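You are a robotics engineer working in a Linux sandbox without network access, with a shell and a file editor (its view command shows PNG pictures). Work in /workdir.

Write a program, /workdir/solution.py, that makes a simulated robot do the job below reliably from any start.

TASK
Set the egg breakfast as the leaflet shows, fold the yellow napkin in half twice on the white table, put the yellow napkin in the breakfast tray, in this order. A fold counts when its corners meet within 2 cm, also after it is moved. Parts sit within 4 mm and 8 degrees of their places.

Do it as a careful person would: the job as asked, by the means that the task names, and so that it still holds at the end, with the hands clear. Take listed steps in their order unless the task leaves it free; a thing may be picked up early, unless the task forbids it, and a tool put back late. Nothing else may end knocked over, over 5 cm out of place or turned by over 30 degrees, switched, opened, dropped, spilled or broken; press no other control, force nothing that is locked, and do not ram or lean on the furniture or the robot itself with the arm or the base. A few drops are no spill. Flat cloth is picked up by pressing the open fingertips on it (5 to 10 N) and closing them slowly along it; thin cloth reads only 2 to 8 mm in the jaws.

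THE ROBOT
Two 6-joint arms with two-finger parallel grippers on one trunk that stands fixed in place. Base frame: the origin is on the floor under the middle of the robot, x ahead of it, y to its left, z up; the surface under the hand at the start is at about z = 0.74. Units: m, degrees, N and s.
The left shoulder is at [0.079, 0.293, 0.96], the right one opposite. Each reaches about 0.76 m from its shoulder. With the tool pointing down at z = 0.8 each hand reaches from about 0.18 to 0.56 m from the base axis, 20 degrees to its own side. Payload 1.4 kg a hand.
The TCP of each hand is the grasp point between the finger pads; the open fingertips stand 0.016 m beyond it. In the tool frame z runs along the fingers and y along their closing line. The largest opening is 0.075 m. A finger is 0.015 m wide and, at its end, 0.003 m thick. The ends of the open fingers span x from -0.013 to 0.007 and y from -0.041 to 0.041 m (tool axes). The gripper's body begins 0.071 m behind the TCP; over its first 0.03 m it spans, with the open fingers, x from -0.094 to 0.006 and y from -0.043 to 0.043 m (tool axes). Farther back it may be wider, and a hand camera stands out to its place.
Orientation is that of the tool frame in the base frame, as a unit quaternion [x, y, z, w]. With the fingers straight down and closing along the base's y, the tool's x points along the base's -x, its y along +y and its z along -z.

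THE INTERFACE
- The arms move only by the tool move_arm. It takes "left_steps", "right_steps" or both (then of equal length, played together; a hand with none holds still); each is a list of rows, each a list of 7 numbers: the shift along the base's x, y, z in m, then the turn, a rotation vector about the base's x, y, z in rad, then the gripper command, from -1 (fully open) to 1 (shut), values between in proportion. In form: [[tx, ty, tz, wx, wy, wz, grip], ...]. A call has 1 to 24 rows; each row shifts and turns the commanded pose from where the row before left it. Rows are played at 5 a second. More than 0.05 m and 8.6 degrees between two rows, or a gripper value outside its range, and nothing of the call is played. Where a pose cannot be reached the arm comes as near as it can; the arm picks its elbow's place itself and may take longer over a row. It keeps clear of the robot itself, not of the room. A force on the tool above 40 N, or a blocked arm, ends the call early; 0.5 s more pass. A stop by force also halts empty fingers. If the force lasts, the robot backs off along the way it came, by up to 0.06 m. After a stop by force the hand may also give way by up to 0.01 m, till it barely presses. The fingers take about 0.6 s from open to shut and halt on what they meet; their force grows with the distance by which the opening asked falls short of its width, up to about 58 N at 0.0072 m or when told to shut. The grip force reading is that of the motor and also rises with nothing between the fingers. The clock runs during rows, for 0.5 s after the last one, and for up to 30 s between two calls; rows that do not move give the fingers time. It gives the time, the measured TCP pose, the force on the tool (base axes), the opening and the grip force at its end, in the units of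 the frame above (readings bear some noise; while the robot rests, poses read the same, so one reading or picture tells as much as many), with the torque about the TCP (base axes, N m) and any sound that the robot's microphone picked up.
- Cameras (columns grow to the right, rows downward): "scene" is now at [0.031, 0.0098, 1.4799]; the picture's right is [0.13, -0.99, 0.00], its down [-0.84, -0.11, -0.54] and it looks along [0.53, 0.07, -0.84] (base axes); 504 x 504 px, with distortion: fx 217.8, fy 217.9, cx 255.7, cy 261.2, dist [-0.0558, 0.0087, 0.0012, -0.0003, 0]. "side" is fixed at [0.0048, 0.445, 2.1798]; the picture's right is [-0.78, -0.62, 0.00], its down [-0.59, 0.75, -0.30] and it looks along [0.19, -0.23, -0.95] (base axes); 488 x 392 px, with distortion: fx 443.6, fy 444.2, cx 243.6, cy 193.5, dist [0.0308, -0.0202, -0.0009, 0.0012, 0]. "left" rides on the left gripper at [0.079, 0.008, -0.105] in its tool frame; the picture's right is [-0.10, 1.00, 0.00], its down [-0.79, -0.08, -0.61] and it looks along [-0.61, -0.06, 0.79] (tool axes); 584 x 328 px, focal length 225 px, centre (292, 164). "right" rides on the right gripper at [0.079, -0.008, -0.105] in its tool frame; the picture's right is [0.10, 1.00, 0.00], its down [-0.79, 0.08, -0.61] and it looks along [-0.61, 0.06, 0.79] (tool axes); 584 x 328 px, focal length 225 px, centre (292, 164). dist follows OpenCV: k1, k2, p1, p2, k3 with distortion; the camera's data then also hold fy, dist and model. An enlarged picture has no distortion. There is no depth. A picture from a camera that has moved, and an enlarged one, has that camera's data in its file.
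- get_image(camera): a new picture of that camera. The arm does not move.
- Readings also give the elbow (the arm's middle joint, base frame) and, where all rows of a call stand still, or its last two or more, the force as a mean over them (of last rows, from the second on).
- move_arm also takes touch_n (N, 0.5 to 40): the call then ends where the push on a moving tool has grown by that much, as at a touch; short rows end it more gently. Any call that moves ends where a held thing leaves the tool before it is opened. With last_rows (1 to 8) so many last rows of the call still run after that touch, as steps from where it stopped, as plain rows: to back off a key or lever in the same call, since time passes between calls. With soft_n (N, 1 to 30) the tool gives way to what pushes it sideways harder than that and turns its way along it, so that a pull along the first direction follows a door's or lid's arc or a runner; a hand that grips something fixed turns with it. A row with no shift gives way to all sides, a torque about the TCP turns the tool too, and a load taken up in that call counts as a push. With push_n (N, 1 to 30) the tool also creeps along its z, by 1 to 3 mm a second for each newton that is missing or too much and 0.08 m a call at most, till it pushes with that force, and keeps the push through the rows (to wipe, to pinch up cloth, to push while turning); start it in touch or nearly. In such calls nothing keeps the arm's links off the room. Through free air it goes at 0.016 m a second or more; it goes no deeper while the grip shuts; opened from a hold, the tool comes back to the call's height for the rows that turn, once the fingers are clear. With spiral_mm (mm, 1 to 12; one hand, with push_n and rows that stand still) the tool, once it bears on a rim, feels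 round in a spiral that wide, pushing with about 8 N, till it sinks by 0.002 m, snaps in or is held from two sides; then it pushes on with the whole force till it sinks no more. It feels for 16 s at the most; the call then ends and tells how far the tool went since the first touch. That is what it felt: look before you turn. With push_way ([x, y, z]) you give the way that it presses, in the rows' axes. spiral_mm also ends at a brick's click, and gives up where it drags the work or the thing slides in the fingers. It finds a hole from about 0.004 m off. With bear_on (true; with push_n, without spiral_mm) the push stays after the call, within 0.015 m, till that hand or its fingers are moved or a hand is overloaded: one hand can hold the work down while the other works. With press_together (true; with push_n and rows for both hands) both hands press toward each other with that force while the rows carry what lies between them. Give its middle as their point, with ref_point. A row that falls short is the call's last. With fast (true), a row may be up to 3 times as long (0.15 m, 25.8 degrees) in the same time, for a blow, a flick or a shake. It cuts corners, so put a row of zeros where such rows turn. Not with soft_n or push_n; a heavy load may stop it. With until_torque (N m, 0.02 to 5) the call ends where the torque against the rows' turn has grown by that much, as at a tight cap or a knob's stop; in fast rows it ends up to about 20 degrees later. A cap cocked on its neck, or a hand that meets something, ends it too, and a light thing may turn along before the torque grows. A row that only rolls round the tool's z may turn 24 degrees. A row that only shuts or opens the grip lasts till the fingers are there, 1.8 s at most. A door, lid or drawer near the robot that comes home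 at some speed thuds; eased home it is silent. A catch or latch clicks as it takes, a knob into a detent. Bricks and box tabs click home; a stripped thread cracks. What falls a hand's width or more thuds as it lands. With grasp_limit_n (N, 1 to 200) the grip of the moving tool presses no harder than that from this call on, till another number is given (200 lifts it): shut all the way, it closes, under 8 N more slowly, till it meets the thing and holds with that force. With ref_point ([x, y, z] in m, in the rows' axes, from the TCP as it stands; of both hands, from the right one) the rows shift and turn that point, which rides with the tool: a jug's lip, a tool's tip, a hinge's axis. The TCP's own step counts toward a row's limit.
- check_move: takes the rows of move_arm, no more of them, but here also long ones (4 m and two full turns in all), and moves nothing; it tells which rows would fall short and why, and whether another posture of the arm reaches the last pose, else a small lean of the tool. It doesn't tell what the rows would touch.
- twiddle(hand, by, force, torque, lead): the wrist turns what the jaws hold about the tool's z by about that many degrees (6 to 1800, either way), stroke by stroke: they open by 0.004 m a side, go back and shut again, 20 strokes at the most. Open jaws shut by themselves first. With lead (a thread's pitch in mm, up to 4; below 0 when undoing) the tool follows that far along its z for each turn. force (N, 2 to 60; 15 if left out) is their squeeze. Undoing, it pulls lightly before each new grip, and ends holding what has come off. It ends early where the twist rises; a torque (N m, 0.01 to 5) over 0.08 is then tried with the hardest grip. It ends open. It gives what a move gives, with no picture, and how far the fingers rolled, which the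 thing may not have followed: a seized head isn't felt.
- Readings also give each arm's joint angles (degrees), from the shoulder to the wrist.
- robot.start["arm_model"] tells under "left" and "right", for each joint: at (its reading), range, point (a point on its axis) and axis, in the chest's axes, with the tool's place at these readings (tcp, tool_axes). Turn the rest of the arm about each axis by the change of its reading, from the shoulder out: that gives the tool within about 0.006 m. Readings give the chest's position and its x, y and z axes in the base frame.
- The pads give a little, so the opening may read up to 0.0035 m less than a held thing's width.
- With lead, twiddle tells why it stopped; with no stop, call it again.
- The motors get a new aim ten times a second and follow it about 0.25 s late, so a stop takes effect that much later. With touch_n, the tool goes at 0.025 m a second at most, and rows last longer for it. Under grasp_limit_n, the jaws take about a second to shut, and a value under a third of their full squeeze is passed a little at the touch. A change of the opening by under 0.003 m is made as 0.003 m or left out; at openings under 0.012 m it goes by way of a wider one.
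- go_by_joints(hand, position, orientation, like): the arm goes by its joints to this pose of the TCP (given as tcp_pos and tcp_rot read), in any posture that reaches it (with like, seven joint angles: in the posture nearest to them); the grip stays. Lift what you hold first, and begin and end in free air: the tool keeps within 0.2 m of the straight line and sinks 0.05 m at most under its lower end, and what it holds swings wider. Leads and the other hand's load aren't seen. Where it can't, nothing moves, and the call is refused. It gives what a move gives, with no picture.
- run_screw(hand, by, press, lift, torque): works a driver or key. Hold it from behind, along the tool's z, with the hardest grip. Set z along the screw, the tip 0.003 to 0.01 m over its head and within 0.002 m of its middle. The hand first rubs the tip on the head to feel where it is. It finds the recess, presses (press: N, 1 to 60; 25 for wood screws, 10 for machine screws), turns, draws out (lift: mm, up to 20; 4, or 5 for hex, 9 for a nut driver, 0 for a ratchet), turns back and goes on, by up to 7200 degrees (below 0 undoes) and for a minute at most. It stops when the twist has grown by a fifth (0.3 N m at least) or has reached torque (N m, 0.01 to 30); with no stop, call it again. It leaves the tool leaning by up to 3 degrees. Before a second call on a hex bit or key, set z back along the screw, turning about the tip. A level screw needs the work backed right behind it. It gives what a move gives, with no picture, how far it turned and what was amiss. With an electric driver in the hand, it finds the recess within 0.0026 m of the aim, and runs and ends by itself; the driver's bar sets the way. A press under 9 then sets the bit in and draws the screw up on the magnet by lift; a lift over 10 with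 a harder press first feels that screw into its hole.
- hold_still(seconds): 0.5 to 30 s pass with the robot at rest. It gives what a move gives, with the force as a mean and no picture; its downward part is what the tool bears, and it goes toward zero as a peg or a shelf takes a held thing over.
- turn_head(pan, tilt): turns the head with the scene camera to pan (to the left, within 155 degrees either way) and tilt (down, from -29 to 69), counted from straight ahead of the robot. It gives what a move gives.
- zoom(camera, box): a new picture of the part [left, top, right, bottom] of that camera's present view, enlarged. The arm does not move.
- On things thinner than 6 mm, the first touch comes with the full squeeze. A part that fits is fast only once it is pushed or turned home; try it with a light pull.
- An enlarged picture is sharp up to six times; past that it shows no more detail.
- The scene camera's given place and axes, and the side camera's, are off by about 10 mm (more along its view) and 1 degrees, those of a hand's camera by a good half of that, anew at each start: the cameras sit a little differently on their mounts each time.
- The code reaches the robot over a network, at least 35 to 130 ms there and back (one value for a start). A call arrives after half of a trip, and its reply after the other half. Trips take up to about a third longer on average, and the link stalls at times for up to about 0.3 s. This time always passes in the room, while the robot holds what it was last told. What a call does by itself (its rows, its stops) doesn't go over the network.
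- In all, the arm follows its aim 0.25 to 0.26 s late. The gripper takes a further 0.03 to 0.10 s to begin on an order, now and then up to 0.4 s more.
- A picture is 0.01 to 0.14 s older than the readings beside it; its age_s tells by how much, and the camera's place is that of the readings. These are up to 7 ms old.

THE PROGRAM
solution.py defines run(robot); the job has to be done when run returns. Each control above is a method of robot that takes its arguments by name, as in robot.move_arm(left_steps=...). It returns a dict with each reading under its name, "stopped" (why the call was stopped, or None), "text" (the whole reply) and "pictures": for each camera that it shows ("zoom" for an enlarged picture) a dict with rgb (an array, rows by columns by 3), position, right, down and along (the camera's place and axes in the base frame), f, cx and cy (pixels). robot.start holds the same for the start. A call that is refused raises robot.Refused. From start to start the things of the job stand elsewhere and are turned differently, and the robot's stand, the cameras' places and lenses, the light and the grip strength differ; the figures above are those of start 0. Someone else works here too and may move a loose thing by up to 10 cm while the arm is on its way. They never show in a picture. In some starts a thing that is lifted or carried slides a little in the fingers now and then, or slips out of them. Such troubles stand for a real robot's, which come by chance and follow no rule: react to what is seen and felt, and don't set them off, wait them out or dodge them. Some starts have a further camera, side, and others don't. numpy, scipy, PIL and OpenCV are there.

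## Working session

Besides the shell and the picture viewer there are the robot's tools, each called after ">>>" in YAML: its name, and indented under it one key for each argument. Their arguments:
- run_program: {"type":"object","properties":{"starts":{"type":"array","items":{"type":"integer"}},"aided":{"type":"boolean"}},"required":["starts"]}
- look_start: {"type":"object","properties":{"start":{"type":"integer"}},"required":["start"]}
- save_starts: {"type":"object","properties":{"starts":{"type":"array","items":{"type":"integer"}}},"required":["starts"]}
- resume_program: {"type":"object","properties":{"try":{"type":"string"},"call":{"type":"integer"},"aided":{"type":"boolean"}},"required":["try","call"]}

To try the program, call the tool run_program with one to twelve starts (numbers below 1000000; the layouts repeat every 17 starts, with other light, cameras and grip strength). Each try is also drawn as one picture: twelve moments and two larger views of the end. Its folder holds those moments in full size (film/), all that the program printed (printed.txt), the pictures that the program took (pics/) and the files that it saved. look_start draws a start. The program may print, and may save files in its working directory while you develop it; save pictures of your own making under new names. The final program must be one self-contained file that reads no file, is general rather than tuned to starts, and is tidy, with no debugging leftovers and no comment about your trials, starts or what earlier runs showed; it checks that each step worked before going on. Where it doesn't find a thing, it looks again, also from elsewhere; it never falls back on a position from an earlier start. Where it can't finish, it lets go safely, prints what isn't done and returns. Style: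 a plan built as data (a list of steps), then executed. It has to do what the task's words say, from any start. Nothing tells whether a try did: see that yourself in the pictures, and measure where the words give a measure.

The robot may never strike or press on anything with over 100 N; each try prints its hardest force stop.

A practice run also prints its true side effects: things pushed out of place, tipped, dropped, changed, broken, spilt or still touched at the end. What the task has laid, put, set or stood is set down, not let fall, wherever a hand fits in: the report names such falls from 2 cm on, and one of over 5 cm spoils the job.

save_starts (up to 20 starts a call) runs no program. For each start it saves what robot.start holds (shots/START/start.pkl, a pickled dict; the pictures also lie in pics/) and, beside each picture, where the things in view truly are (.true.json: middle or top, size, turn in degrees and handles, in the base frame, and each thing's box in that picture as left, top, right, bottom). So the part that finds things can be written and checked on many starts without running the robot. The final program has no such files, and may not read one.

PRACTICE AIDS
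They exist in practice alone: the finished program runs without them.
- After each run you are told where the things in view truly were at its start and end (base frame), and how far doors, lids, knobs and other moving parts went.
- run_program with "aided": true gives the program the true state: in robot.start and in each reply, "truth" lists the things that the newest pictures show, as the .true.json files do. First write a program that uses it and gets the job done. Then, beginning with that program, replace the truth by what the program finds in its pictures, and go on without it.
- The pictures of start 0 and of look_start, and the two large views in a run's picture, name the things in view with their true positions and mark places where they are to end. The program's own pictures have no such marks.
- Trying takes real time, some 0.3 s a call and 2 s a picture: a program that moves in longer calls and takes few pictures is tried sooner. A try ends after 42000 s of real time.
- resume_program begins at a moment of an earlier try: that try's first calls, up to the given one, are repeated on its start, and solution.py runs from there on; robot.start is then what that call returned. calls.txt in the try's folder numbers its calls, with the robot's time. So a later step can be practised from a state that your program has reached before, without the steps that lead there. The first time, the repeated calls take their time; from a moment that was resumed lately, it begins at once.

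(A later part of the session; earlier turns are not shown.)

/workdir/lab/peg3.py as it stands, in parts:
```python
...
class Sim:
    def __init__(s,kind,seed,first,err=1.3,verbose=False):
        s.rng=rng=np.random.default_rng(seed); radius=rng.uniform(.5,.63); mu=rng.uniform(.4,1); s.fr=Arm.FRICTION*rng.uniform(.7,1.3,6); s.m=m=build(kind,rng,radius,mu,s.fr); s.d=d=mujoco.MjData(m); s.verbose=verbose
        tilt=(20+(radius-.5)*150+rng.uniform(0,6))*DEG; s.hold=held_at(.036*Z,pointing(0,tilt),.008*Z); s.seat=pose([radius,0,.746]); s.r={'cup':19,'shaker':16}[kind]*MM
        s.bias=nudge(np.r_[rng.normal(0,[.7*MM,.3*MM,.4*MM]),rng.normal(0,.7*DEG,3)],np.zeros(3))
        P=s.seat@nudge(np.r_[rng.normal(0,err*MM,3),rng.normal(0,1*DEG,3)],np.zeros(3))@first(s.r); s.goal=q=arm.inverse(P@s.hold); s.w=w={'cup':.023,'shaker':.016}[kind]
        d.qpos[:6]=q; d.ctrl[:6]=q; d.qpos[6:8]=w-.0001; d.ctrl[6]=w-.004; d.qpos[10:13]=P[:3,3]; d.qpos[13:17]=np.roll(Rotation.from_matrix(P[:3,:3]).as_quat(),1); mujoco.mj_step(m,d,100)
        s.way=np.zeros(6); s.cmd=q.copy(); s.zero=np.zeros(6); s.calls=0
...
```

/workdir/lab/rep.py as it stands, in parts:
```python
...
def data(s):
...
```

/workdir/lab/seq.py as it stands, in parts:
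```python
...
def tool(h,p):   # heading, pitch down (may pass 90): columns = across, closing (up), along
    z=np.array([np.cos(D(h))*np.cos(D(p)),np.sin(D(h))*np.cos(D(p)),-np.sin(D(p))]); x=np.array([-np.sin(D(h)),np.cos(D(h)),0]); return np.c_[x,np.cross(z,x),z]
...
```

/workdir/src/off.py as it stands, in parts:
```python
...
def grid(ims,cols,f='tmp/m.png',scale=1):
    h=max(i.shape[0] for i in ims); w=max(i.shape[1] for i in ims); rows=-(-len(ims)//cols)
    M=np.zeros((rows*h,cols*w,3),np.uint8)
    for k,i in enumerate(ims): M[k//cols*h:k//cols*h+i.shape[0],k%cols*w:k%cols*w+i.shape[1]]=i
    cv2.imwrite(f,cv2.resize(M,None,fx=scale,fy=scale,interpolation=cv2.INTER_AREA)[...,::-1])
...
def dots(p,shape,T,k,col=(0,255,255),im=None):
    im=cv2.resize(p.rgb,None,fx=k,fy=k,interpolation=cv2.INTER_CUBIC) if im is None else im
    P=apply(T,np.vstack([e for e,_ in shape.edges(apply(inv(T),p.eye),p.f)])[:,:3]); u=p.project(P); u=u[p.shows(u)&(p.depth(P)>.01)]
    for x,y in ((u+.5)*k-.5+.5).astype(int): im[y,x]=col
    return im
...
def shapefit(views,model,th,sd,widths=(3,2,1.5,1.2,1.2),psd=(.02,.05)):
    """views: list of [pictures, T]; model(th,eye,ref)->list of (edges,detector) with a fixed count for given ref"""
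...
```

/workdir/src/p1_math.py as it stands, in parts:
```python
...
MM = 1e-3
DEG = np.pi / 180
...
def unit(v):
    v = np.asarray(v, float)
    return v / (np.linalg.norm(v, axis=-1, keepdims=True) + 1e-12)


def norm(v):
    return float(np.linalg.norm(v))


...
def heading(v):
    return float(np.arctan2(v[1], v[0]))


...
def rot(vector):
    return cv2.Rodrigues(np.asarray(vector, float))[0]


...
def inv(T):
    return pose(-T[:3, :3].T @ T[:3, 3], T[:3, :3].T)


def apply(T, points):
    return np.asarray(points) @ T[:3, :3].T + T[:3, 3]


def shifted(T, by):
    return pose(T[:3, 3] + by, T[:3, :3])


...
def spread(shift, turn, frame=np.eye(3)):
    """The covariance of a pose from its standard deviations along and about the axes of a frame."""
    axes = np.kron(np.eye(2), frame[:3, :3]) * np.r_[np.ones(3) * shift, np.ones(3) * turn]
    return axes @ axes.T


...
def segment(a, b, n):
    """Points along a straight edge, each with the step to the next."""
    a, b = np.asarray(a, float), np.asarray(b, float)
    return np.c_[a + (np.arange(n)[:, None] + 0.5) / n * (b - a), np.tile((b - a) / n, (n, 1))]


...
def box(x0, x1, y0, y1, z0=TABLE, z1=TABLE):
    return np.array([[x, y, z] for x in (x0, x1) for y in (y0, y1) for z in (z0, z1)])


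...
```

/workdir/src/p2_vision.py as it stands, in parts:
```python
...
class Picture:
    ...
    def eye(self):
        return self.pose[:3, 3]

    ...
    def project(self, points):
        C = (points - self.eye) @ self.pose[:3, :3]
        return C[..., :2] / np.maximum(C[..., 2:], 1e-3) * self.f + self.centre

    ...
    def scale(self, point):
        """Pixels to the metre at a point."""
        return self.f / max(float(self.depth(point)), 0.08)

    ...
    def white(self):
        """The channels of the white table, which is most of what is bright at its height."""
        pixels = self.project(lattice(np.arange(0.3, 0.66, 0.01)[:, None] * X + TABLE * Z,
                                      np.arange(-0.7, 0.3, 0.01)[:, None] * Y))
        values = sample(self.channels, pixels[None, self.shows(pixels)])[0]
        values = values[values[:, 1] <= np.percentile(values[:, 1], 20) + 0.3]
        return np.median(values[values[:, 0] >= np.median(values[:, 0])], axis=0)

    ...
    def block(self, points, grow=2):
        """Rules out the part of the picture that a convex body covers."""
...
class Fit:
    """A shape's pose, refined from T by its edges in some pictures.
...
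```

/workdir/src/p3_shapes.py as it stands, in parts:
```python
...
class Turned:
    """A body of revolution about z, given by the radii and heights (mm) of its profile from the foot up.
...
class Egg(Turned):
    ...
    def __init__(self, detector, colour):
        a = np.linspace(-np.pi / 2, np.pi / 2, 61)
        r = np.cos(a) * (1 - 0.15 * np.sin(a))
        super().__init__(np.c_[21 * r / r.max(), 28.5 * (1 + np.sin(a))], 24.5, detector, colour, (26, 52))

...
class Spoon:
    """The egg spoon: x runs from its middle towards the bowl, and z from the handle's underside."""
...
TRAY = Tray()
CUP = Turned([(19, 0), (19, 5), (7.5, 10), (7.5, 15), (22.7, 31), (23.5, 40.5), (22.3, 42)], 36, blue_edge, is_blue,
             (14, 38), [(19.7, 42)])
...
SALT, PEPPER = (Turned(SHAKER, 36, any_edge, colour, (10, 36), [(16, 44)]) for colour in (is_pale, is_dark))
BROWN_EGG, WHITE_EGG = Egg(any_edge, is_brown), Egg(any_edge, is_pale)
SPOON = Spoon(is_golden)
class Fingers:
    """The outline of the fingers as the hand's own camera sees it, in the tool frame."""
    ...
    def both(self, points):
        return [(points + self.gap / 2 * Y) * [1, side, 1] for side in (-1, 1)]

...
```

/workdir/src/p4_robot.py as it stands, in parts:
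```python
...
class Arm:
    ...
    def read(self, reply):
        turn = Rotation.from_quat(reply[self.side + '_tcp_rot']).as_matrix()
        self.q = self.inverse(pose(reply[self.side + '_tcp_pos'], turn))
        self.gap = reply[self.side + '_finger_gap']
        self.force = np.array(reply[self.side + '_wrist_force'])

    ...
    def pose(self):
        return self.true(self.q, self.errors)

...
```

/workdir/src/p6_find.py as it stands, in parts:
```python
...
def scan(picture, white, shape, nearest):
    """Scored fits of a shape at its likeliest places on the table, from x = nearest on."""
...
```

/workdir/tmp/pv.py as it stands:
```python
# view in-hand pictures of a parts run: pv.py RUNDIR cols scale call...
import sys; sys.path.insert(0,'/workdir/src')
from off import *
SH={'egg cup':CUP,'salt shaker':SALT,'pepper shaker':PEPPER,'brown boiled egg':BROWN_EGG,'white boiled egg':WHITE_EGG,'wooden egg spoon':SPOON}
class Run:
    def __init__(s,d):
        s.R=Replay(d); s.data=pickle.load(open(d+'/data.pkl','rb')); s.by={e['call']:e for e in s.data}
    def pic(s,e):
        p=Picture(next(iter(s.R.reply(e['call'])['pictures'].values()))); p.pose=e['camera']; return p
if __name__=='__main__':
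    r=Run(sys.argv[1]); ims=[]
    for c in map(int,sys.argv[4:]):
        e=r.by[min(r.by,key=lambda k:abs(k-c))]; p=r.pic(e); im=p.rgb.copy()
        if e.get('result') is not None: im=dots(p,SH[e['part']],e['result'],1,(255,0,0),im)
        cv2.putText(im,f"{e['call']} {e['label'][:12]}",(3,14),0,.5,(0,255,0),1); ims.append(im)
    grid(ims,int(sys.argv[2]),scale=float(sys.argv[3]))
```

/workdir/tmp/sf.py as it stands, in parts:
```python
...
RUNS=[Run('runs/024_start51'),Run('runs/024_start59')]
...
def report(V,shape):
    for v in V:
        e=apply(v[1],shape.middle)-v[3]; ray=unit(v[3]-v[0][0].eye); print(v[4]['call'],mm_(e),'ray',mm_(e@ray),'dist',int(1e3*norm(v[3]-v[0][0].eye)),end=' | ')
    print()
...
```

```bash
cd /workdir && cp src/p*.py old/ && python3 - <<'E'
import re
f='/workdir/src/p3_shapes.py'; s=open(f).read()
s=s.replace("""        r = np.cos(a) * (1 - 0.15 * np.sin(a))
        super().__init__(np.c_[21 * r / r.max(), 28.5 * (1 + np.sin(a))], 24.5, detector, colour, (26, 52))""","""        r = np.cos(a) * (1 - 0.112 * np.sin(a) + 0.072 * np.sin(a) ** 3)
        super().__init__(np.c_[21.6 * r / r.max(), 29.05 * (1 + np.sin(a))], 26, detector, colour, (26, 52))""")
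a=s.index("CUP = Turned"); b=s.index("BROWN_EGG, WHITE_EGG")
s=s[:a]+'''CUP = Turned([(19.1, 0), (19.1, 6.5), (8.5, 10.5), (8.5, 15.8), (15.2, 21.4), (22.4, 31.3), (23.6, 40.5), (22.8, 41.5)],
             36, any_edge, is_blue, (14, 38), [(19.8, 41.5)])
SHAKER = [(15.9, 0), (16, 0.2), (16, 48.4), (12, 54.7)]
SALT, PEPPER = (Turned(SHAKER, 36, any_edge, colour, (10, 36), [(16, 42.2), (12, 54.7)]) for colour in (is_pale, is_dark))
'''+s[b:]
open(f,'w').write(s)
E
cat > tmp/ih.py <<'E'
import sys; sys.path.insert(0,'/workdir/tmp')
from pv import *
def prep(r,e,grow=4):
    p=r.pic(e); F=Fingers(e['gap'])
    for part in F.both(F.HULL)+F.both(F.ROOT): p.block(apply(e['tool'],part),grow*p.f/225)
    me=e['result']
    for n,T,s in e['parts']:
        if T is not None and n!=e['part'] and norm(T[:3,3]-p.eye)<norm(me[:3,3]-p.eye) and norm(T[:2,3]-me[:2,3])>.02: p.block(apply(T,SH[n].surface),6)
    return p
def m_(v): return np.round(np.asarray(v)*1e3,1).tolist()
for d in ('runs/024_start51','runs/024_start59'):
    r=Run(d); held=None
    for k,e in enumerate(r.data):
        if e.get('result') is None or not e['hand'] or 'spoon' in e['part']: continue
        sh=SH[e['part']]; t=min(e['truth'][e['part']],key=lambda t:norm(np.array(t['centre'])-apply(e['result'],sh.middle)))
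        if e['label'].startswith('follow') and k+1<len(r.data) and r.data[k+1]['label'].startswith('sight'):
            held=None
            if t['tilt']>1 or t['centre'][2]>.79: continue
            p=prep(r,e); T=pose(apply(e['result'],sh.middle)-sh.middle); f=Fit(sh,[p],T,spread(6*MM,.5*DEG),3*MM,apply(T,sh.middle)); held=inv(e['tool'])@f.pose; held=shifted(held,-apply(held,sh.waist)[1]*Y); n=0
            print(e['part'],e['call'],'sup %.2f'%f.support,'foot z',m_(f.pose[2,3]-(t['centre'][2]-{CUP:.021,SALT:.028,PEPPER:.028}.get(sh,.0285))),'waist',m_(apply(held,sh.waist)),'sd',m_(np.sqrt(np.diag(f.covariance))[:3]))
        elif e['label'].startswith('sight') and held is not None and n<3:
            n+=1; tool=e['tool']; T=tool@held; ray=unit(apply(T,sh.middle)-e['camera'][:3,3]); y=tool[:3,1]; ray=unit(ray-(ray@y)*y); Fr=np.c_[np.cross(y,ray),y,ray]; o=''
            for grow in (4,1.5):
                p=prep(r,e,grow); f=Fit(sh,[p],T,spread(np.array([2.5,.7,1.5])*MM,np.array([1,2,1])*DEG,Fr),3*MM,apply(T,sh.waist))
                o+=f" sup {f.support:.2f} d{m_(f.x[:3]@Fr)} rot{(f.x[3:]@Fr/DEG).round(1).tolist()} foot{m_(f.pose[:3,3]-T[:3,3])}"
            print('    ',e['call'],o)
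E
python3 tmp/ih.py
```

```text
egg cup 23 sup 0.77 foot z 1.4 waist [1.1, -0.0, 5.3] sd [0.1, 0.0, 0.1]
     28  sup 0.74 d[-4.0, 0.2, 3.8] rot[0.1, 0.2, -0.4] foot[3.9, 2.8, 2.6] sup 0.74 d[-4.0, 0.2, 3.9] rot[0.1, 0.2, -0.4] foot[3.9, 2.8, 2.5]
     30  sup 0.46 d[-1.5, -0.7, 2.2] rot[-0.0, 5.2, 0.1] foot[-0.2, -0.9, 0.9] sup 0.45 d[-1.5, -0.6, 2.5] rot[0.0, 5.5, -0.1] foot[-0.0, -0.9, 0.8]
     32  sup 0.46 d[-2.8, 0.2, -2.3] rot[-0.1, -0.0, 0.1] foot[-1.2, -0.5, 3.4] sup 0.41 d[-2.1, 0.3, -0.3] rot[-0.0, 2.0, 0.0] foot[-0.8, -0.3, 2.1]
egg cup 71 sup 0.82 foot z 0.9 waist [-1.8, -0.0, 6.7] sd [0.1, 0.0, 0.1]
     76  sup 0.75 d[0.9, 0.4, 0.4] rot[-0.0, 0.7, 0.0] foot[-0.7, 0.1, -0.9] sup 0.77 d[0.9, 0.4, 0.4] rot[-0.0, 0.7, 0.1] foot[-0.7, 0.1, -0.9]
     78  sup 0.78 d[0.9, 0.3, -0.2] rot[-0.0, 0.6, 0.0] foot[-1.1, -0.1, -0.6] sup 0.79 d[0.9, 0.4, -0.3] rot[0.0, 0.6, -0.0] foot[-1.1, -0.1, -0.6]
     80  sup 0.77 d[0.9, 0.2, -0.5] rot[-0.1, 0.6, 0.1] foot[-1.3, -0.2, -0.5] sup 0.78 d[0.9, 0.3, -0.5] rot[-0.0, 0.6, 0.1] foot[-1.3, -0.2, -0.5]
egg cup 120 sup 0.72 foot z 0.4 waist [0.5, 0.0, 4.1] sd [0.2, 0.1, 0.1]
     124  sup 0.76 d[-0.3, 0.3, 2.8] rot[0.0, -0.3, -0.1] foot[2.5, 1.4, -1.2] sup 0.79 d[-0.3, 0.3, 2.9] rot[0.0, -0.3, -0.0] foot[2.5, 1.4, -1.2]
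     126  sup 0.80 d[-0.2, 0.2, 2.6] rot[0.0, -0.5, -0.1] foot[2.3, 1.3, -1.1] sup 0.81 d[-0.2, 0.3, 2.5] rot[0.1, -0.5, -0.1] foot[2.3, 1.3, -1.0]
     128  sup 0.81 d[-0.3, 0.2, 2.5] rot[0.0, 0.0, -0.1] foot[2.1, 1.1, -1.0] sup 0.81 d[-0.3, 0.2, 2.5] rot[0.1, 0.0, -0.1] foot[2.1, 1.1, -1.0]
salt shaker 214 sup 0.69 foot z -0.0 waist [-1.7, 0.0, 8.3] sd [0.2, 0.1, 0.1]
     217  sup 0.67 d[-0.0, 0.3, -2.2] rot[-0.1, -1.2, 0.3] foot[-1.2, -0.2, 1.0] sup 0.65 d[0.0, 0.3, -1.7] rot[-0.2, -1.0, 0.4] foot[-1.1, -0.0, 0.8]
pepper shaker 294 sup 0.72 foot z -0.1 waist [-6.5, -0.0, 7.6] sd [0.2, 0.1, 0.1]
     299  sup 0.50 d[1.2, 0.6, -1.9] rot[-0.2, 1.6, 0.4] foot[-2.8, -1.9, -0.2] sup 0.49 d[1.0, 0.5, -2.4] rot[-0.2, 2.0, 0.4] foot[-3.1, -2.3, 0.3]
     301  sup 0.49 d[0.9, 0.9, -1.2] rot[-0.4, 1.2, 0.9] foot[-2.6, -0.6, -0.5] sup 0.47 d[0.6, 0.8, -1.7] rot[-0.5, 1.5, 1.1] foot[-2.9, -1.0, -0.0]
     303  sup 0.49 d[0.8, 0.9, -1.4] rot[-0.3, 1.1, 0.7] foot[-2.6, -0.9, -0.3] sup 0.49 d[0.7, 0.9, -1.6] rot[-0.4, 1.1, 0.8] foot[-2.7, -0.9, -0.1]
brown boiled egg 396 sup 0.86 foot z 1.1 waist [-1.7, 0.0, 12.2] sd [0.2, 0.1, 0.1]
     400  sup 0.89 d[-1.5, 0.2, -0.3] rot[-0.0, -0.2, 0.0] foot[-0.1, 0.2, 1.6] sup 0.87 d[-1.5, 0.2, -0.2] rot[-0.0, -0.2, 0.0] foot[-0.1, 0.3, 1.5]
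     402  sup 0.42 d[2.7, -0.1, -0.0] rot[0.0, 0.1, -0.0] foot[0.2, -0.1, -2.7] sup 0.45 d[2.3, -0.0, -0.8] rot[0.0, 0.2, -0.1] foot[-0.4, -0.7, -2.3]
     404  sup 0.37 d[-1.2, 0.3, -0.1] rot[-0.0, -0.1, 0.0] foot[-0.4, -0.1, 1.2] sup 0.42 d[-1.1, 0.3, 0.1] rot[-0.0, -0.1, 0.1] foot[-0.2, 0.1, 1.1]
white boiled egg 448 sup 0.72 foot z 1.9 waist [-9.7, -0.0, 17.8] sd [0.3, 0.1, 0.1]
     452  sup 0.59 d[4.7, 0.5, -0.7] rot[-0.0, -0.2, 0.1] foot[-2.5, -0.5, -4.0] sup 0.52 d[4.8, 0.4, -0.4] rot[-0.1, -0.3, 0.2] foot[-2.2, -0.5, -4.2]
egg cup 24 sup 0.74 foot z 1.5 waist [-5.1, 0.0, 6.7] sd [0.2, 0.0, 0.0]
     29  sup 0.70 d[1.6, -0.0, -1.0] rot[-0.0, 0.2, 0.2] foot[-1.2, -0.8, -1.3] sup 0.69 d[1.6, -0.0, -0.9] rot[-0.0, 0.2, 0.1] foot[-1.2, -0.8, -1.4]
     31  sup 0.82 d[0.9, 0.1, -3.2] rot[-0.0, 3.4, 0.1] foot[-4.5, -3.1, -0.2] sup 0.80 d[0.9, 0.1, -3.1] rot[-0.0, 3.4, 0.2] foot[-4.4, -3.0, -0.2]
     33  sup 0.76 d[0.3, -0.1, -5.2] rot[-0.1, 3.1, 0.3] foot[-5.7, -4.2, 0.4] sup 0.74 d[0.4, -0.1, -5.0] rot[-0.1, 3.1, 0.4] foot[-5.6, -4.1, 0.3]
egg cup 72 sup 0.82 foot z 1.8 waist [-1.7, -0.0, 6.8] sd [0.1, 0.0, 0.1]
     77  sup 0.78 d[1.7, 0.1, -0.7] rot[-0.2, 0.8, 0.3] foot[-1.9, -0.5, -1.1] sup 0.78 d[1.7, 0.1, -0.7] rot[-0.1, 0.8, 0.3] foot[-1.9, -0.5, -1.1]
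     79  sup 0.79 d[1.6, 0.0, -1.3] rot[0.0, 3.3, -0.1] foot[-3.6, -1.6, -0.7] sup 0.80 d[1.6, 0.0, -1.3] rot[0.0, 3.3, -0.1] foot[-3.6, -1.6, -0.7]
     81  sup 0.76 d[1.6, -0.0, -1.2] rot[0.1, 3.5, -0.1] foot[-3.6, -1.7, -0.9] sup 0.77 d[1.6, 0.0, -1.2] rot[0.1, 3.5, -0.2] foot[-3.6, -1.7, -0.9]
salt shaker 132 sup 0.52 foot z 1.4 waist [-1.5, 0.0, 5.4] sd [0.7, 0.2, 0.1]
     137  sup 0.75 d[0.2, -0.4, 0.7] rot[0.2, -4.4, -0.6] foot[3.1, 1.3, -0.5] sup 0.71 d[0.3, -0.3, 1.6] rot[0.3, -3.8, -0.8] foot[3.5, 1.6, -1.0]
     139  sup 0.72 d[0.2, -0.3, 1.0] rot[0.2, -4.3, -0.5] foot[3.3, 1.6, -0.3] sup 0.69 d[0.3, -0.2, 1.7] rot[0.2, -3.7, -0.6] foot[3.5, 1.8, -0.7]
     141  sup 0.73 d[0.3, -0.4, 0.9] rot[0.2, -4.3, -0.4] foot[3.2, 1.5, -0.3] sup 0.69 d[0.4, -0.3, 1.8] rot[0.2, -3.8, -0.4] foot[3.6, 1.8, -0.7]
pepper shaker 184 sup 0.73 foot z 0.9 waist [-1.5, 0.0, 7.3] sd [0.1, 0.0, 0.1]
     188  sup 0.85 d[-2.3, 0.2, 0.4] rot[-0.4, -2.0, 0.7] foot[1.8, 2.1, 1.7] sup 0.84 d[-2.2, 0.2, 0.7] rot[-0.4, -1.8, 0.7] foot[1.9, 2.3, 1.6]
     190  sup 0.79 d[-2.0, 0.3, 0.9] rot[-0.5, -1.3, 1.0] foot[1.4, 2.3, 1.5] sup 0.78 d[-2.0, 0.3, 1.1] rot[-0.5, -1.3, 1.0] foot[1.5, 2.4, 1.4]
     192  sup 0.80 d[-2.1, 0.2, 1.0] rot[-0.4, -1.6, 0.8] foot[1.8, 2.2, 1.5] sup 0.79 d[-2.1, 0.2, 1.1] rot[-0.4, -1.6, 0.8] foot[1.9, 2.3, 1.5]
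pepper shaker 231 sup 0.52 foot z 0.2 waist [-5.0, 0.0, 10.0] sd [0.1, 0.3, 0.1]
     235  sup 0.74 d[-1.9, -0.2, 2.6] rot[0.1, -3.6, -0.2] foot[3.8, 3.7, 0.7] sup 0.72 d[-1.8, -0.3, 3.4] rot[0.0, -3.0, -0.1] foot[4.1, 4.0, 0.3]
     237  sup 0.78 d[-2.1, -0.1, 2.4] rot[0.1, -3.6, -0.2] foot[3.7, 3.8, 0.9] sup 0.74 d[-1.9, -0.1, 3.9] rot[0.0, -2.7, -0.1] foot[4.2, 4.4, 0.2]
     239  sup 0.66 d[-1.2, -0.1, 1.9] rot[-0.0, -0.7, 0.1] foot[1.8, 2.0, 0.3] sup 0.65 d[-1.2, -0.1, 1.8] rot[-0.1, -0.8, 0.2] foot[1.8, 2.0, 0.4]
white boiled egg 395 sup 0.73 foot z -0.5 waist [-8.1, 0.0, 11.7] sd [0.3, 0.1, 0.1]
     400  sup 0.80 d[2.9, 0.2, -0.6] rot[-0.0, -0.0, 0.0] foot[-1.6, -0.5, -2.5] sup 0.72 d[2.9, 0.2, -0.6] rot[-0.0, -0.1, 0.0] foot[-1.6, -0.5, -2.5]
```

```bash
cd /workdir && grep WRONG runs/024_start59/log.txt | head -1 | cut -c150-; cat > tmp/a.py <<'E'
import sys; sys.path.insert(0,'/workdir/tmp')
from pv import *
ims=[]
for d in ('runs/024_start59','runs/024_start51'):
    r=Run(d); E=[e for e in r.data if e['label']=='survey']; e=E[1]; p=r.pic(e); w=p.white(); im=cv2.resize(p.rgb,None,fx=1.5,fy=1.5,interpolation=cv2.INTER_CUBIC); print(w,p.scale(np.array([.5,-.25,.75])))
    for n,sh in (('salt shaker',SALT),('pepper shaker',PEPPER),('white boiled egg',WHITE_EGG),('egg cup',CUP)):
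        t=time.time(); F=scan(p,w,sh,.28); print(n,round(time.time()-t,1),[(round(f.score,2),round(f.support,2),int(1e3*min(norm(apply(f.pose,sh.middle)-t['centre']) for t in e['truth'][n])),int(f.pose[2,2]>.7)) for f in F])
        if sh in (SALT,PEPPER):
            for f in F: dots(p,sh,f.pose,1.5,(255,0,0) if sh is SALT else (0,255,0),im)
    ims.append(im)
grid(ims,2)
E
python3 tmp/a.py
```

```text
 WRONG [('salt shaker', 38), ('pepper shaker', 93)]
[5.32 0.18 0.06] 912.9943315121919
salt shaker 1.6 [(0.47, 0.5, 73, 0), (0.57, 0.41, 110, 0), (0.46, 0.43, 73, 0), (0.49, 0.44, 90, 0)]
pepper shaker 0.5 [(0.68, 0.67, 3, 1), (0.45, 0.53, 91, 0), (0.38, 0.4, 138, 1), (0.41, 0.51, 212, 0)]
white boiled egg 0.6 [(0.93, 0.93, 4, 1), (0.26, 0.56, 197, 0), (0.36, 0.34, 241, 0), (0.37, 0.39, 202, 1)]
egg cup 0.2 [(0.9, 0.76, 4, 1), (0.89, 0.77, 3, 1), (0.32, 0.37, 23, 1), (0.38, 0.49, 28, 0)]
[5.08 0.24 0.1 ] 879.5369514401494
salt shaker 3.8 [(0.73, 0.76, 5, 1), (0.56, 0.57, 74, 0), (0.56, 0.43, 79, 0), (0.54, 0.56, 99, 0)]
pepper shaker 0.1 [(0.72, 0.66, 5, 1), (0.19, 0.31, 40, 0)]
white boiled egg 1.4 [(0.92, 0.92, 5, 1), (0.58, 0.58, 65, 0), (0.49, 0.55, 68, 0), (0.67, 0.64, 101, 0)]
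egg cup 0.5 [(0.91, 0.66, 6, 1), (0.92, 0.74, 5, 1), (0.31, 0.48, 26, 0), (0.24, 0.32, 24, 1)]
```

View /workdir/tmp/m.png

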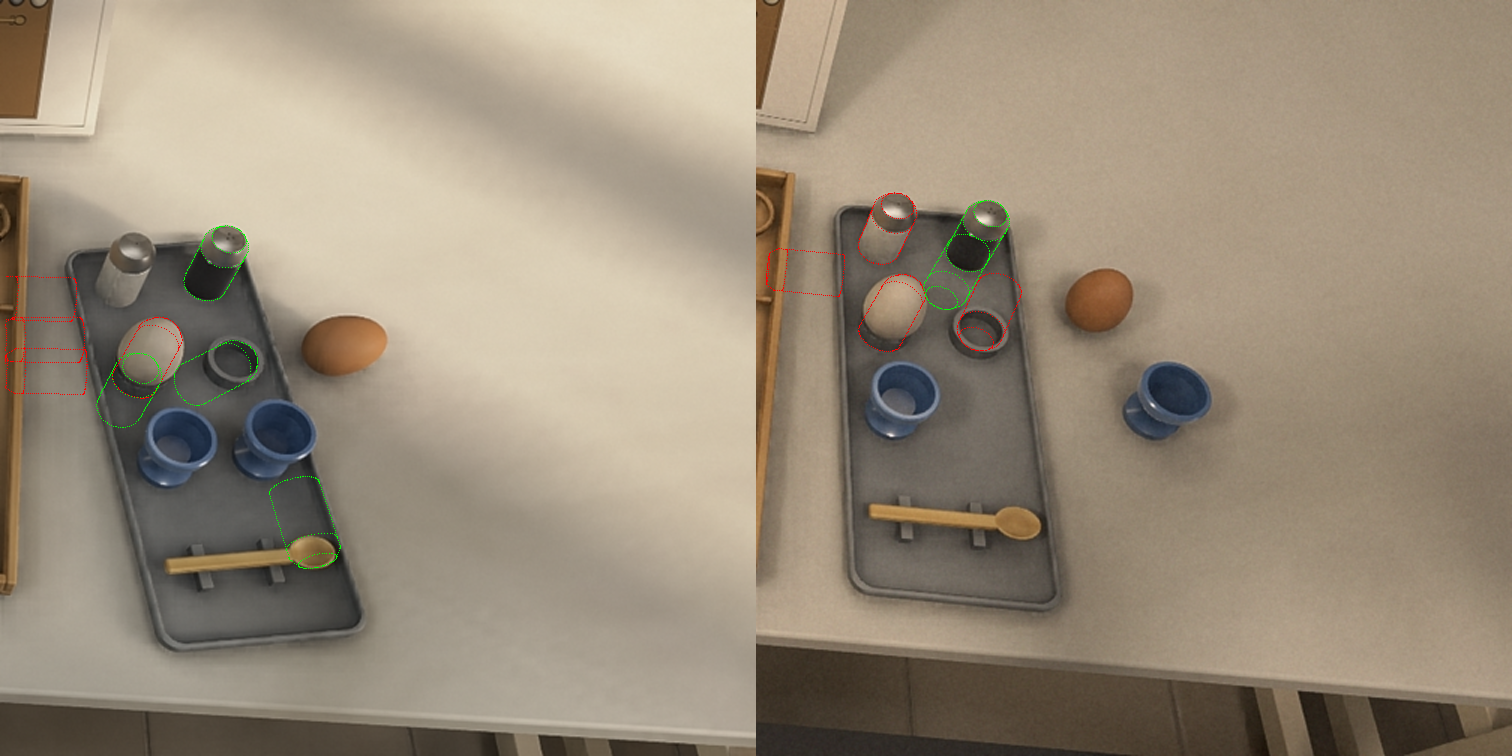

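```bash
cd /workdir && awk -F'[][ ]' '$2>=560 && $2<=590' runs/024_start59/log.txt | grep -v on_tray | cut -d']' -f2- | cut -c1-130 | head -14;  python3 tmp/pv.py runs/024_start59 3 0.85 563 569 574 577 584 649
```

```text
   inspect [0.59]  err[1.4, -1.8, 4.3] tilt 2/0 
   follow [0.58]  err[1.2, -0.1, 4.7] tilt 3/0 tool[1.1, -0.4, 20.1]
   follow [0.62]  err[0.9, -0.3, 4.7] tilt 3/0 tool[-1.2, -3.4, 12.3]
   follow [0.63]  err[0.3, -0.2, 5.4] tilt 4/0 tool[-0.2, -0.9, 10.9]
 picked gap 9.3 tilt 24 q [-5.0, 20.0, 133.0, 27.0, 23.0, -101.0] place q [28.0, 64.0, 56.0, 33.0, 12.0, -50.0] 
   sight [] T0.66 err[0.6, 0.1, 1.0] tilt 13/11 off[2.8, 1.6, 28.0] 1.9d held[-1.0, -0.1, 14.1] F-0.7
   sight [] T0.58 err[1.0, 0.9, 0.1] tilt 12/12 off[2.6, -2.0, 14.1] 1.3d held[0.0, -0.2, 14.4] F1.2
   sight [] T0.58 err[1.8, 0.4, -0.5] tilt 12/12 off[0.9, -2.7, 6.5] 1.9d held[0.4, -0.4, 14.7] F3.0
   sight [] T0.60 err[1.8, 0.6, -0.6] tilt 12/12 off[1.2, -2.7, 6.4] 2.1d held[0.5, -0.6, 14.7] F1.2
   sight [] T0.63 err[1.2, 0.6, -0.1] tilt 11/12 off[1.3, -2.1, 6.9] 0.7d held[0.6, -0.8, 14.7] F1.0
   sight [] T0.60 err[1.1, 0.9, -0.1] tilt 11/12 off[1.5, -2.0, 6.9] 1.0d held[0.5, -0.9, 14.9] F2.0
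   sight [] T0.57 err[1.2, 1.7, -0.6] tilt 12/13 off[2.3, -1.3, 6.4] 2.0d held[0.5, -1.0, 14.9] F4.8
   sight [] T0.62 err[1.8, 1.9, -0.2] tilt 11/12 off[-0.5, -1.9, 6.8] 1.9d held[0.6, -1.0, 14.9] F-0.9
   sight [] T0.61 err[1.0, 1.3, -0.2] tilt 10/12 off[-0.0, -1.1, 5.8] 2.0d held[0.5, -1.0, 15.1] F1.7
```

View /workdir/tmp/m.png

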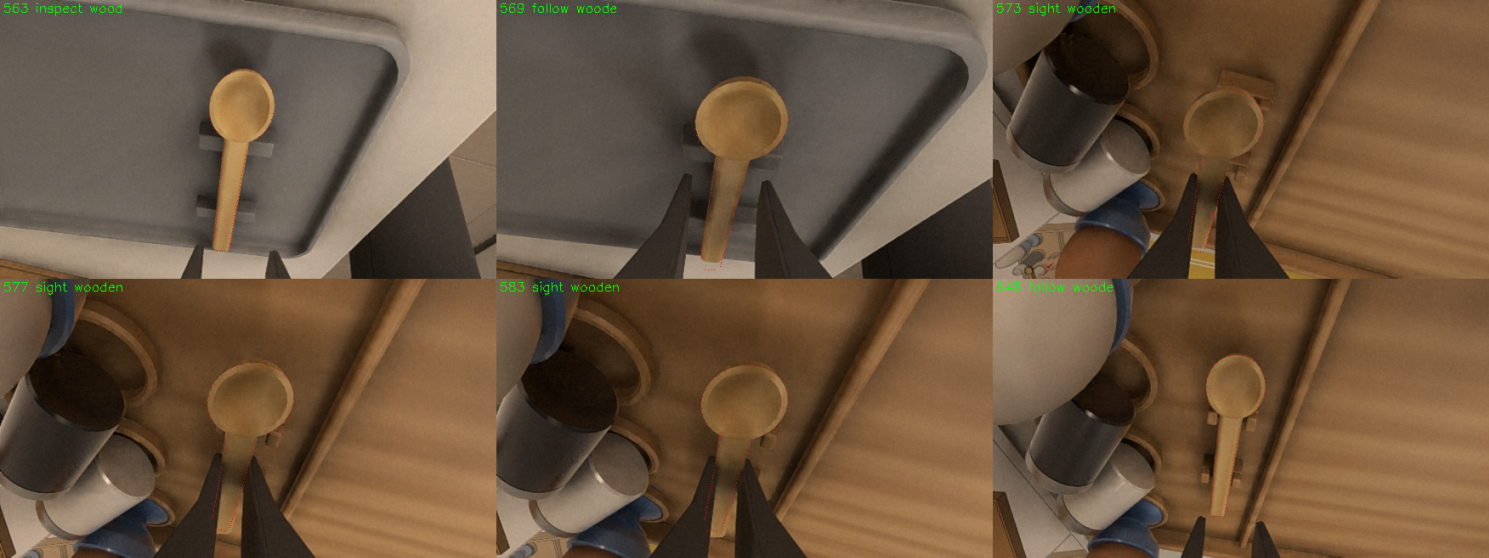

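```bash
cd /workdir && cat > tmp/a.py <<'E'
import sys; sys.path.insert(0,'/workdir/tmp')
from sf import *
def boxe(x0,x1,y0,y1,z0,z1):
    C=box(x0,x1,y0,y1,z0,z1)*MM; return np.vstack([segment(C[i],C[j],max(2,int(norm(C[i]-C[j])/.8e-3)))[:,:3] for i in range(8) for j in range(i) if (C[i]!=C[j]).sum()==1])
P=np.vstack([boxe(x-4,x+4,68,92,6,16) for x in(-22,22)]+[boxe(x-2,x+2,y-2,y+2,16,21) for x in(-22,22) for y in(71.5,88.5)]+[boxe(-112,112,50,56,6,14)])
ims=[]
for r,c in ((RUNS[0],217),(RUNS[0],309),(RUNS[1],137),(RUNS[1],649)):
    e=r.by[min(r.by,key=lambda k:abs(k-c))]; p=r.pic(e); f=Fit(TRAY,[p],e['tray'],spread(2*MM,.5*DEG),3*MM); p.rgb=(255*(p.rgb/p.rgb.max())**.7).astype(np.uint8); k=4
    im=cv2.resize(p.rgb,None,fx=k,fy=k,interpolation=cv2.INTER_CUBIC)
    for x,y in ((p.project(apply(f.pose,P))+.5)*k).astype(int):
        if 0<=x<im.shape[1] and 0<=y<im.shape[0]: im[y,x]=(0,255,255)
    u=(k*p.project(apply(f.pose,[0,.08,.015]))).astype(int); im=np.pad(im,((400,400),(400,400),(0,0))); ims.append(im[u[1]+130:u[1]+670,u[0]+130:u[0]+670][::-1,::-1])
grid(ims,2)
class Sp(Spoon):
    def __init__(s,t):
        s.END=t[0]*MM; s.HALF=np.array([0,t[1],t[2]])*MM; s.BOWL=np.array([t[3],0,t[4]])*MM; s.BOWL_HALF=np.array([t[5],t[6],1])*MM; s.NECK=22*MM; Spoon.__init__(s,is_golden); s.rim=s.rim[np.r_[0:17,24:40]]; s.rim[:,0]+=1; 
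    def edges(s,eye,f):
        e=Spoon.edges(s,eye,f)[0][0]; e[:len(s.rim),0]-=1; return [(e,any_edge)]
V=[]
for r in RUNS:
    for e in r.data:
        if e.get('part')=='wooden egg spoon' and e['label'].startswith(('inspect','follow')) and e['hand']:
            t=e['truth'][e['part']][0]; p=r.pic(e); F=Fingers(e['gap'])
            for part in F.both(F.HULL)+F.both(F.ROOT): p.block(apply(e['tool'],part),3*p.f/225)
            V.append([[p],pose(e['result'][:3,3],rot(heading(e['result'][:,0])*Z)),spread(.02,np.array([.6,.6,3])*DEG),np.array(t['centre']),e])
th=shapefit(V,lambda th,eye,ref:Sp(th).edges(eye,1),[-56.5,4.5,3,41,6.6,15.5,11.5],[.1,.5,.5,.2,1,.2,.3],(6,4,3,2,1.5,1.2,1.2)); report(V,SPOON)
grid([dots(v[0][0],Sp(th),v[1],1,(255,0,0)) for v in V[:9]],3,'tmp/n.png',.9)
E
python3 tmp/a.py
```

```text
rms px 0.348 
 th [-56.51   4.99   1.99  41.05   5.51  15.22  11.4 ] 
 sd [0.1  0.03 0.21 0.2  0.33 0.1  0.08]
527 [-4.1, -6.0, 9.3] ray -11.2 dist 191 | 529 [-3.6, -5.3, 8.0] ray -9.6 dist 163 | 531 [-3.5, -4.9, 7.6] ray -8.9 dist 156 | 533 [-3.2, -5.2, 7.9] ray -9.2 dist 158 | 600 [-3.6, -4.1, 5.5] ray -7.4 dist 200 | 563 [-6.3, -4.7, 6.0] ray -6.8 dist 182 | 565 [-4.8, -3.4, 5.2] ray -5.0 dist 149 | 567 [-4.8, -3.5, 4.5] ray -4.6 dist 144 | 569 [-4.7, -3.4, 4.9] ray -4.7 dist 142 | 648 [-6.9, -2.2, 4.4] ray -5.3 dist 191 | 
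```

View /workdir/tmp/m.png

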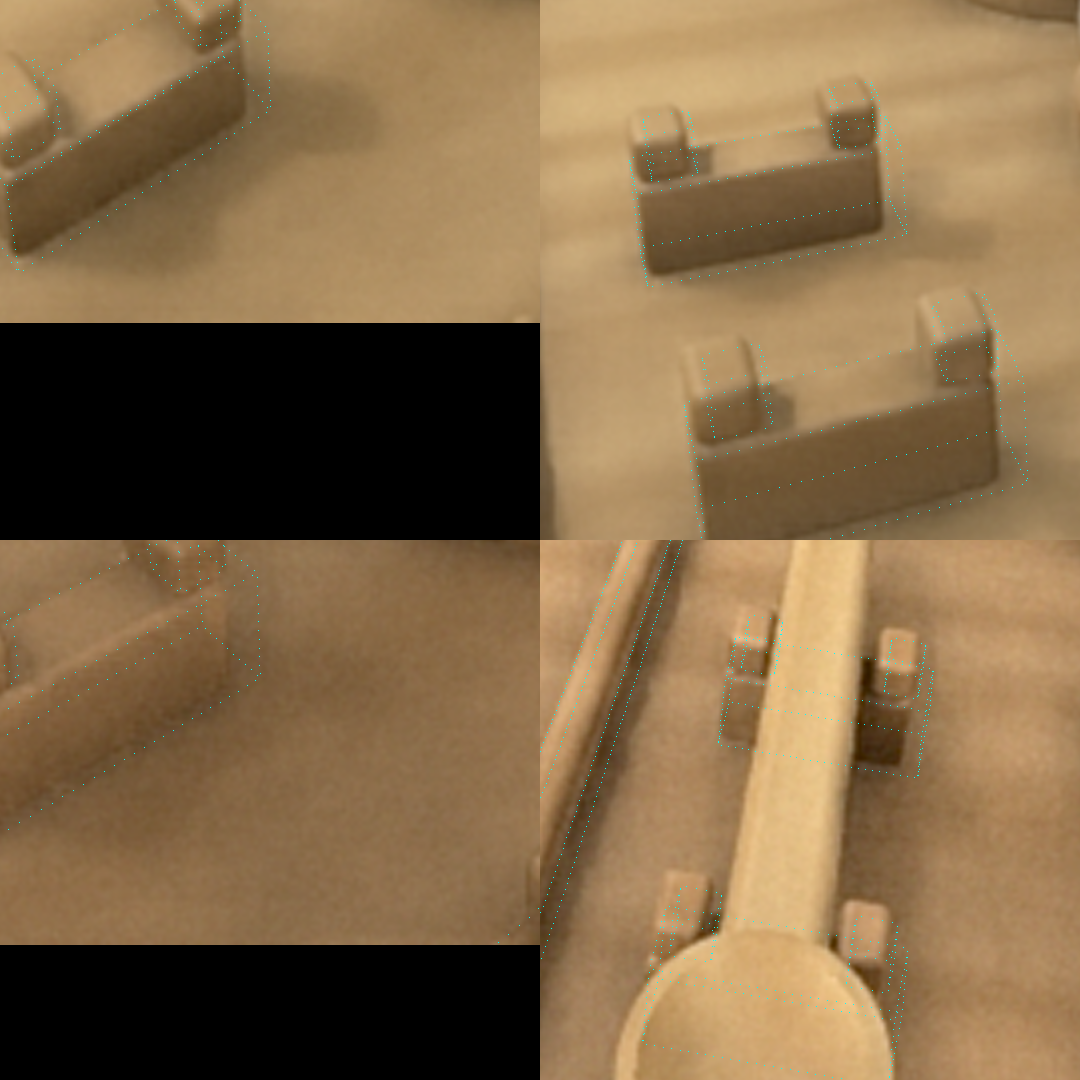

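```bash
cd /workdir && python3 - <<'E'
s=open('tmp/a.py').read()
a=s.index("def boxe"); b=s.index("class Sp")
s=s[:a]+s[b:]
s=s.replace("V.append([[p],pose(e['result'][:3,3],rot(heading(e['result'][:,0])*Z)),spread(.02,np.array([.6,.6,3])*DEG)","ray=e['result'][:3,3]-p.eye; z=t['centre'][2]-.003+.0005\n            V.append([[p],pose(p.eye+ray*(z-p.eye[2])/ray[2],rot(heading(e['result'][:,0])*Z)),spread(np.array([.02,.02,2e-5]),np.array([.03,.03,3])*DEG)")
s=s.replace("[-56.5,4.5,3,41,6.6,15.5,11.5],[.1,.5,.5,.2,1,.2,.3]","[-56.5,5,2.5,41,6.6,16,12],[3,.5,.3,.01,1,1,1]").replace("(6,4,3,2,1.5,1.2,1.2)","(9,6,4,3,2,1.5,1.2,1.2)")
open('tmp/a.py','w').write(s)
E
python3 tmp/a.py
```

```text
rms px 0.454 
 th [-59.9    5.31   1.79  41.     5.79  16.06  12.1 ] 
 sd [0.36 0.01 0.16 0.01 0.22 0.05 0.03]
527 [-3.7, -0.9, 0.5] ray -1.2 dist 191 | 529 [-3.5, -0.3, 0.6] ray -0.8 dist 163 | 531 [-3.4, 0.2, 0.6] ray -0.3 dist 156 | 533 [-3.5, 0.2, 0.6] ray -0.2 dist 158 | 600 [-2.2, -0.1, 0.5] ray -0.9 dist 200 | 563 [-7.3, -0.2, 0.4] ray 0.3 dist 182 | 565 [-5.9, 0.1, 0.5] ray 0.7 dist 149 | 567 [-5.9, 1.0, 0.5] ray 1.4 dist 144 | 569 [-6.0, 1.4, 0.5] ray 1.8 dist 142 | 648 [-6.5, 1.6, 0.4] ray 0.3 dist 191 | 
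```

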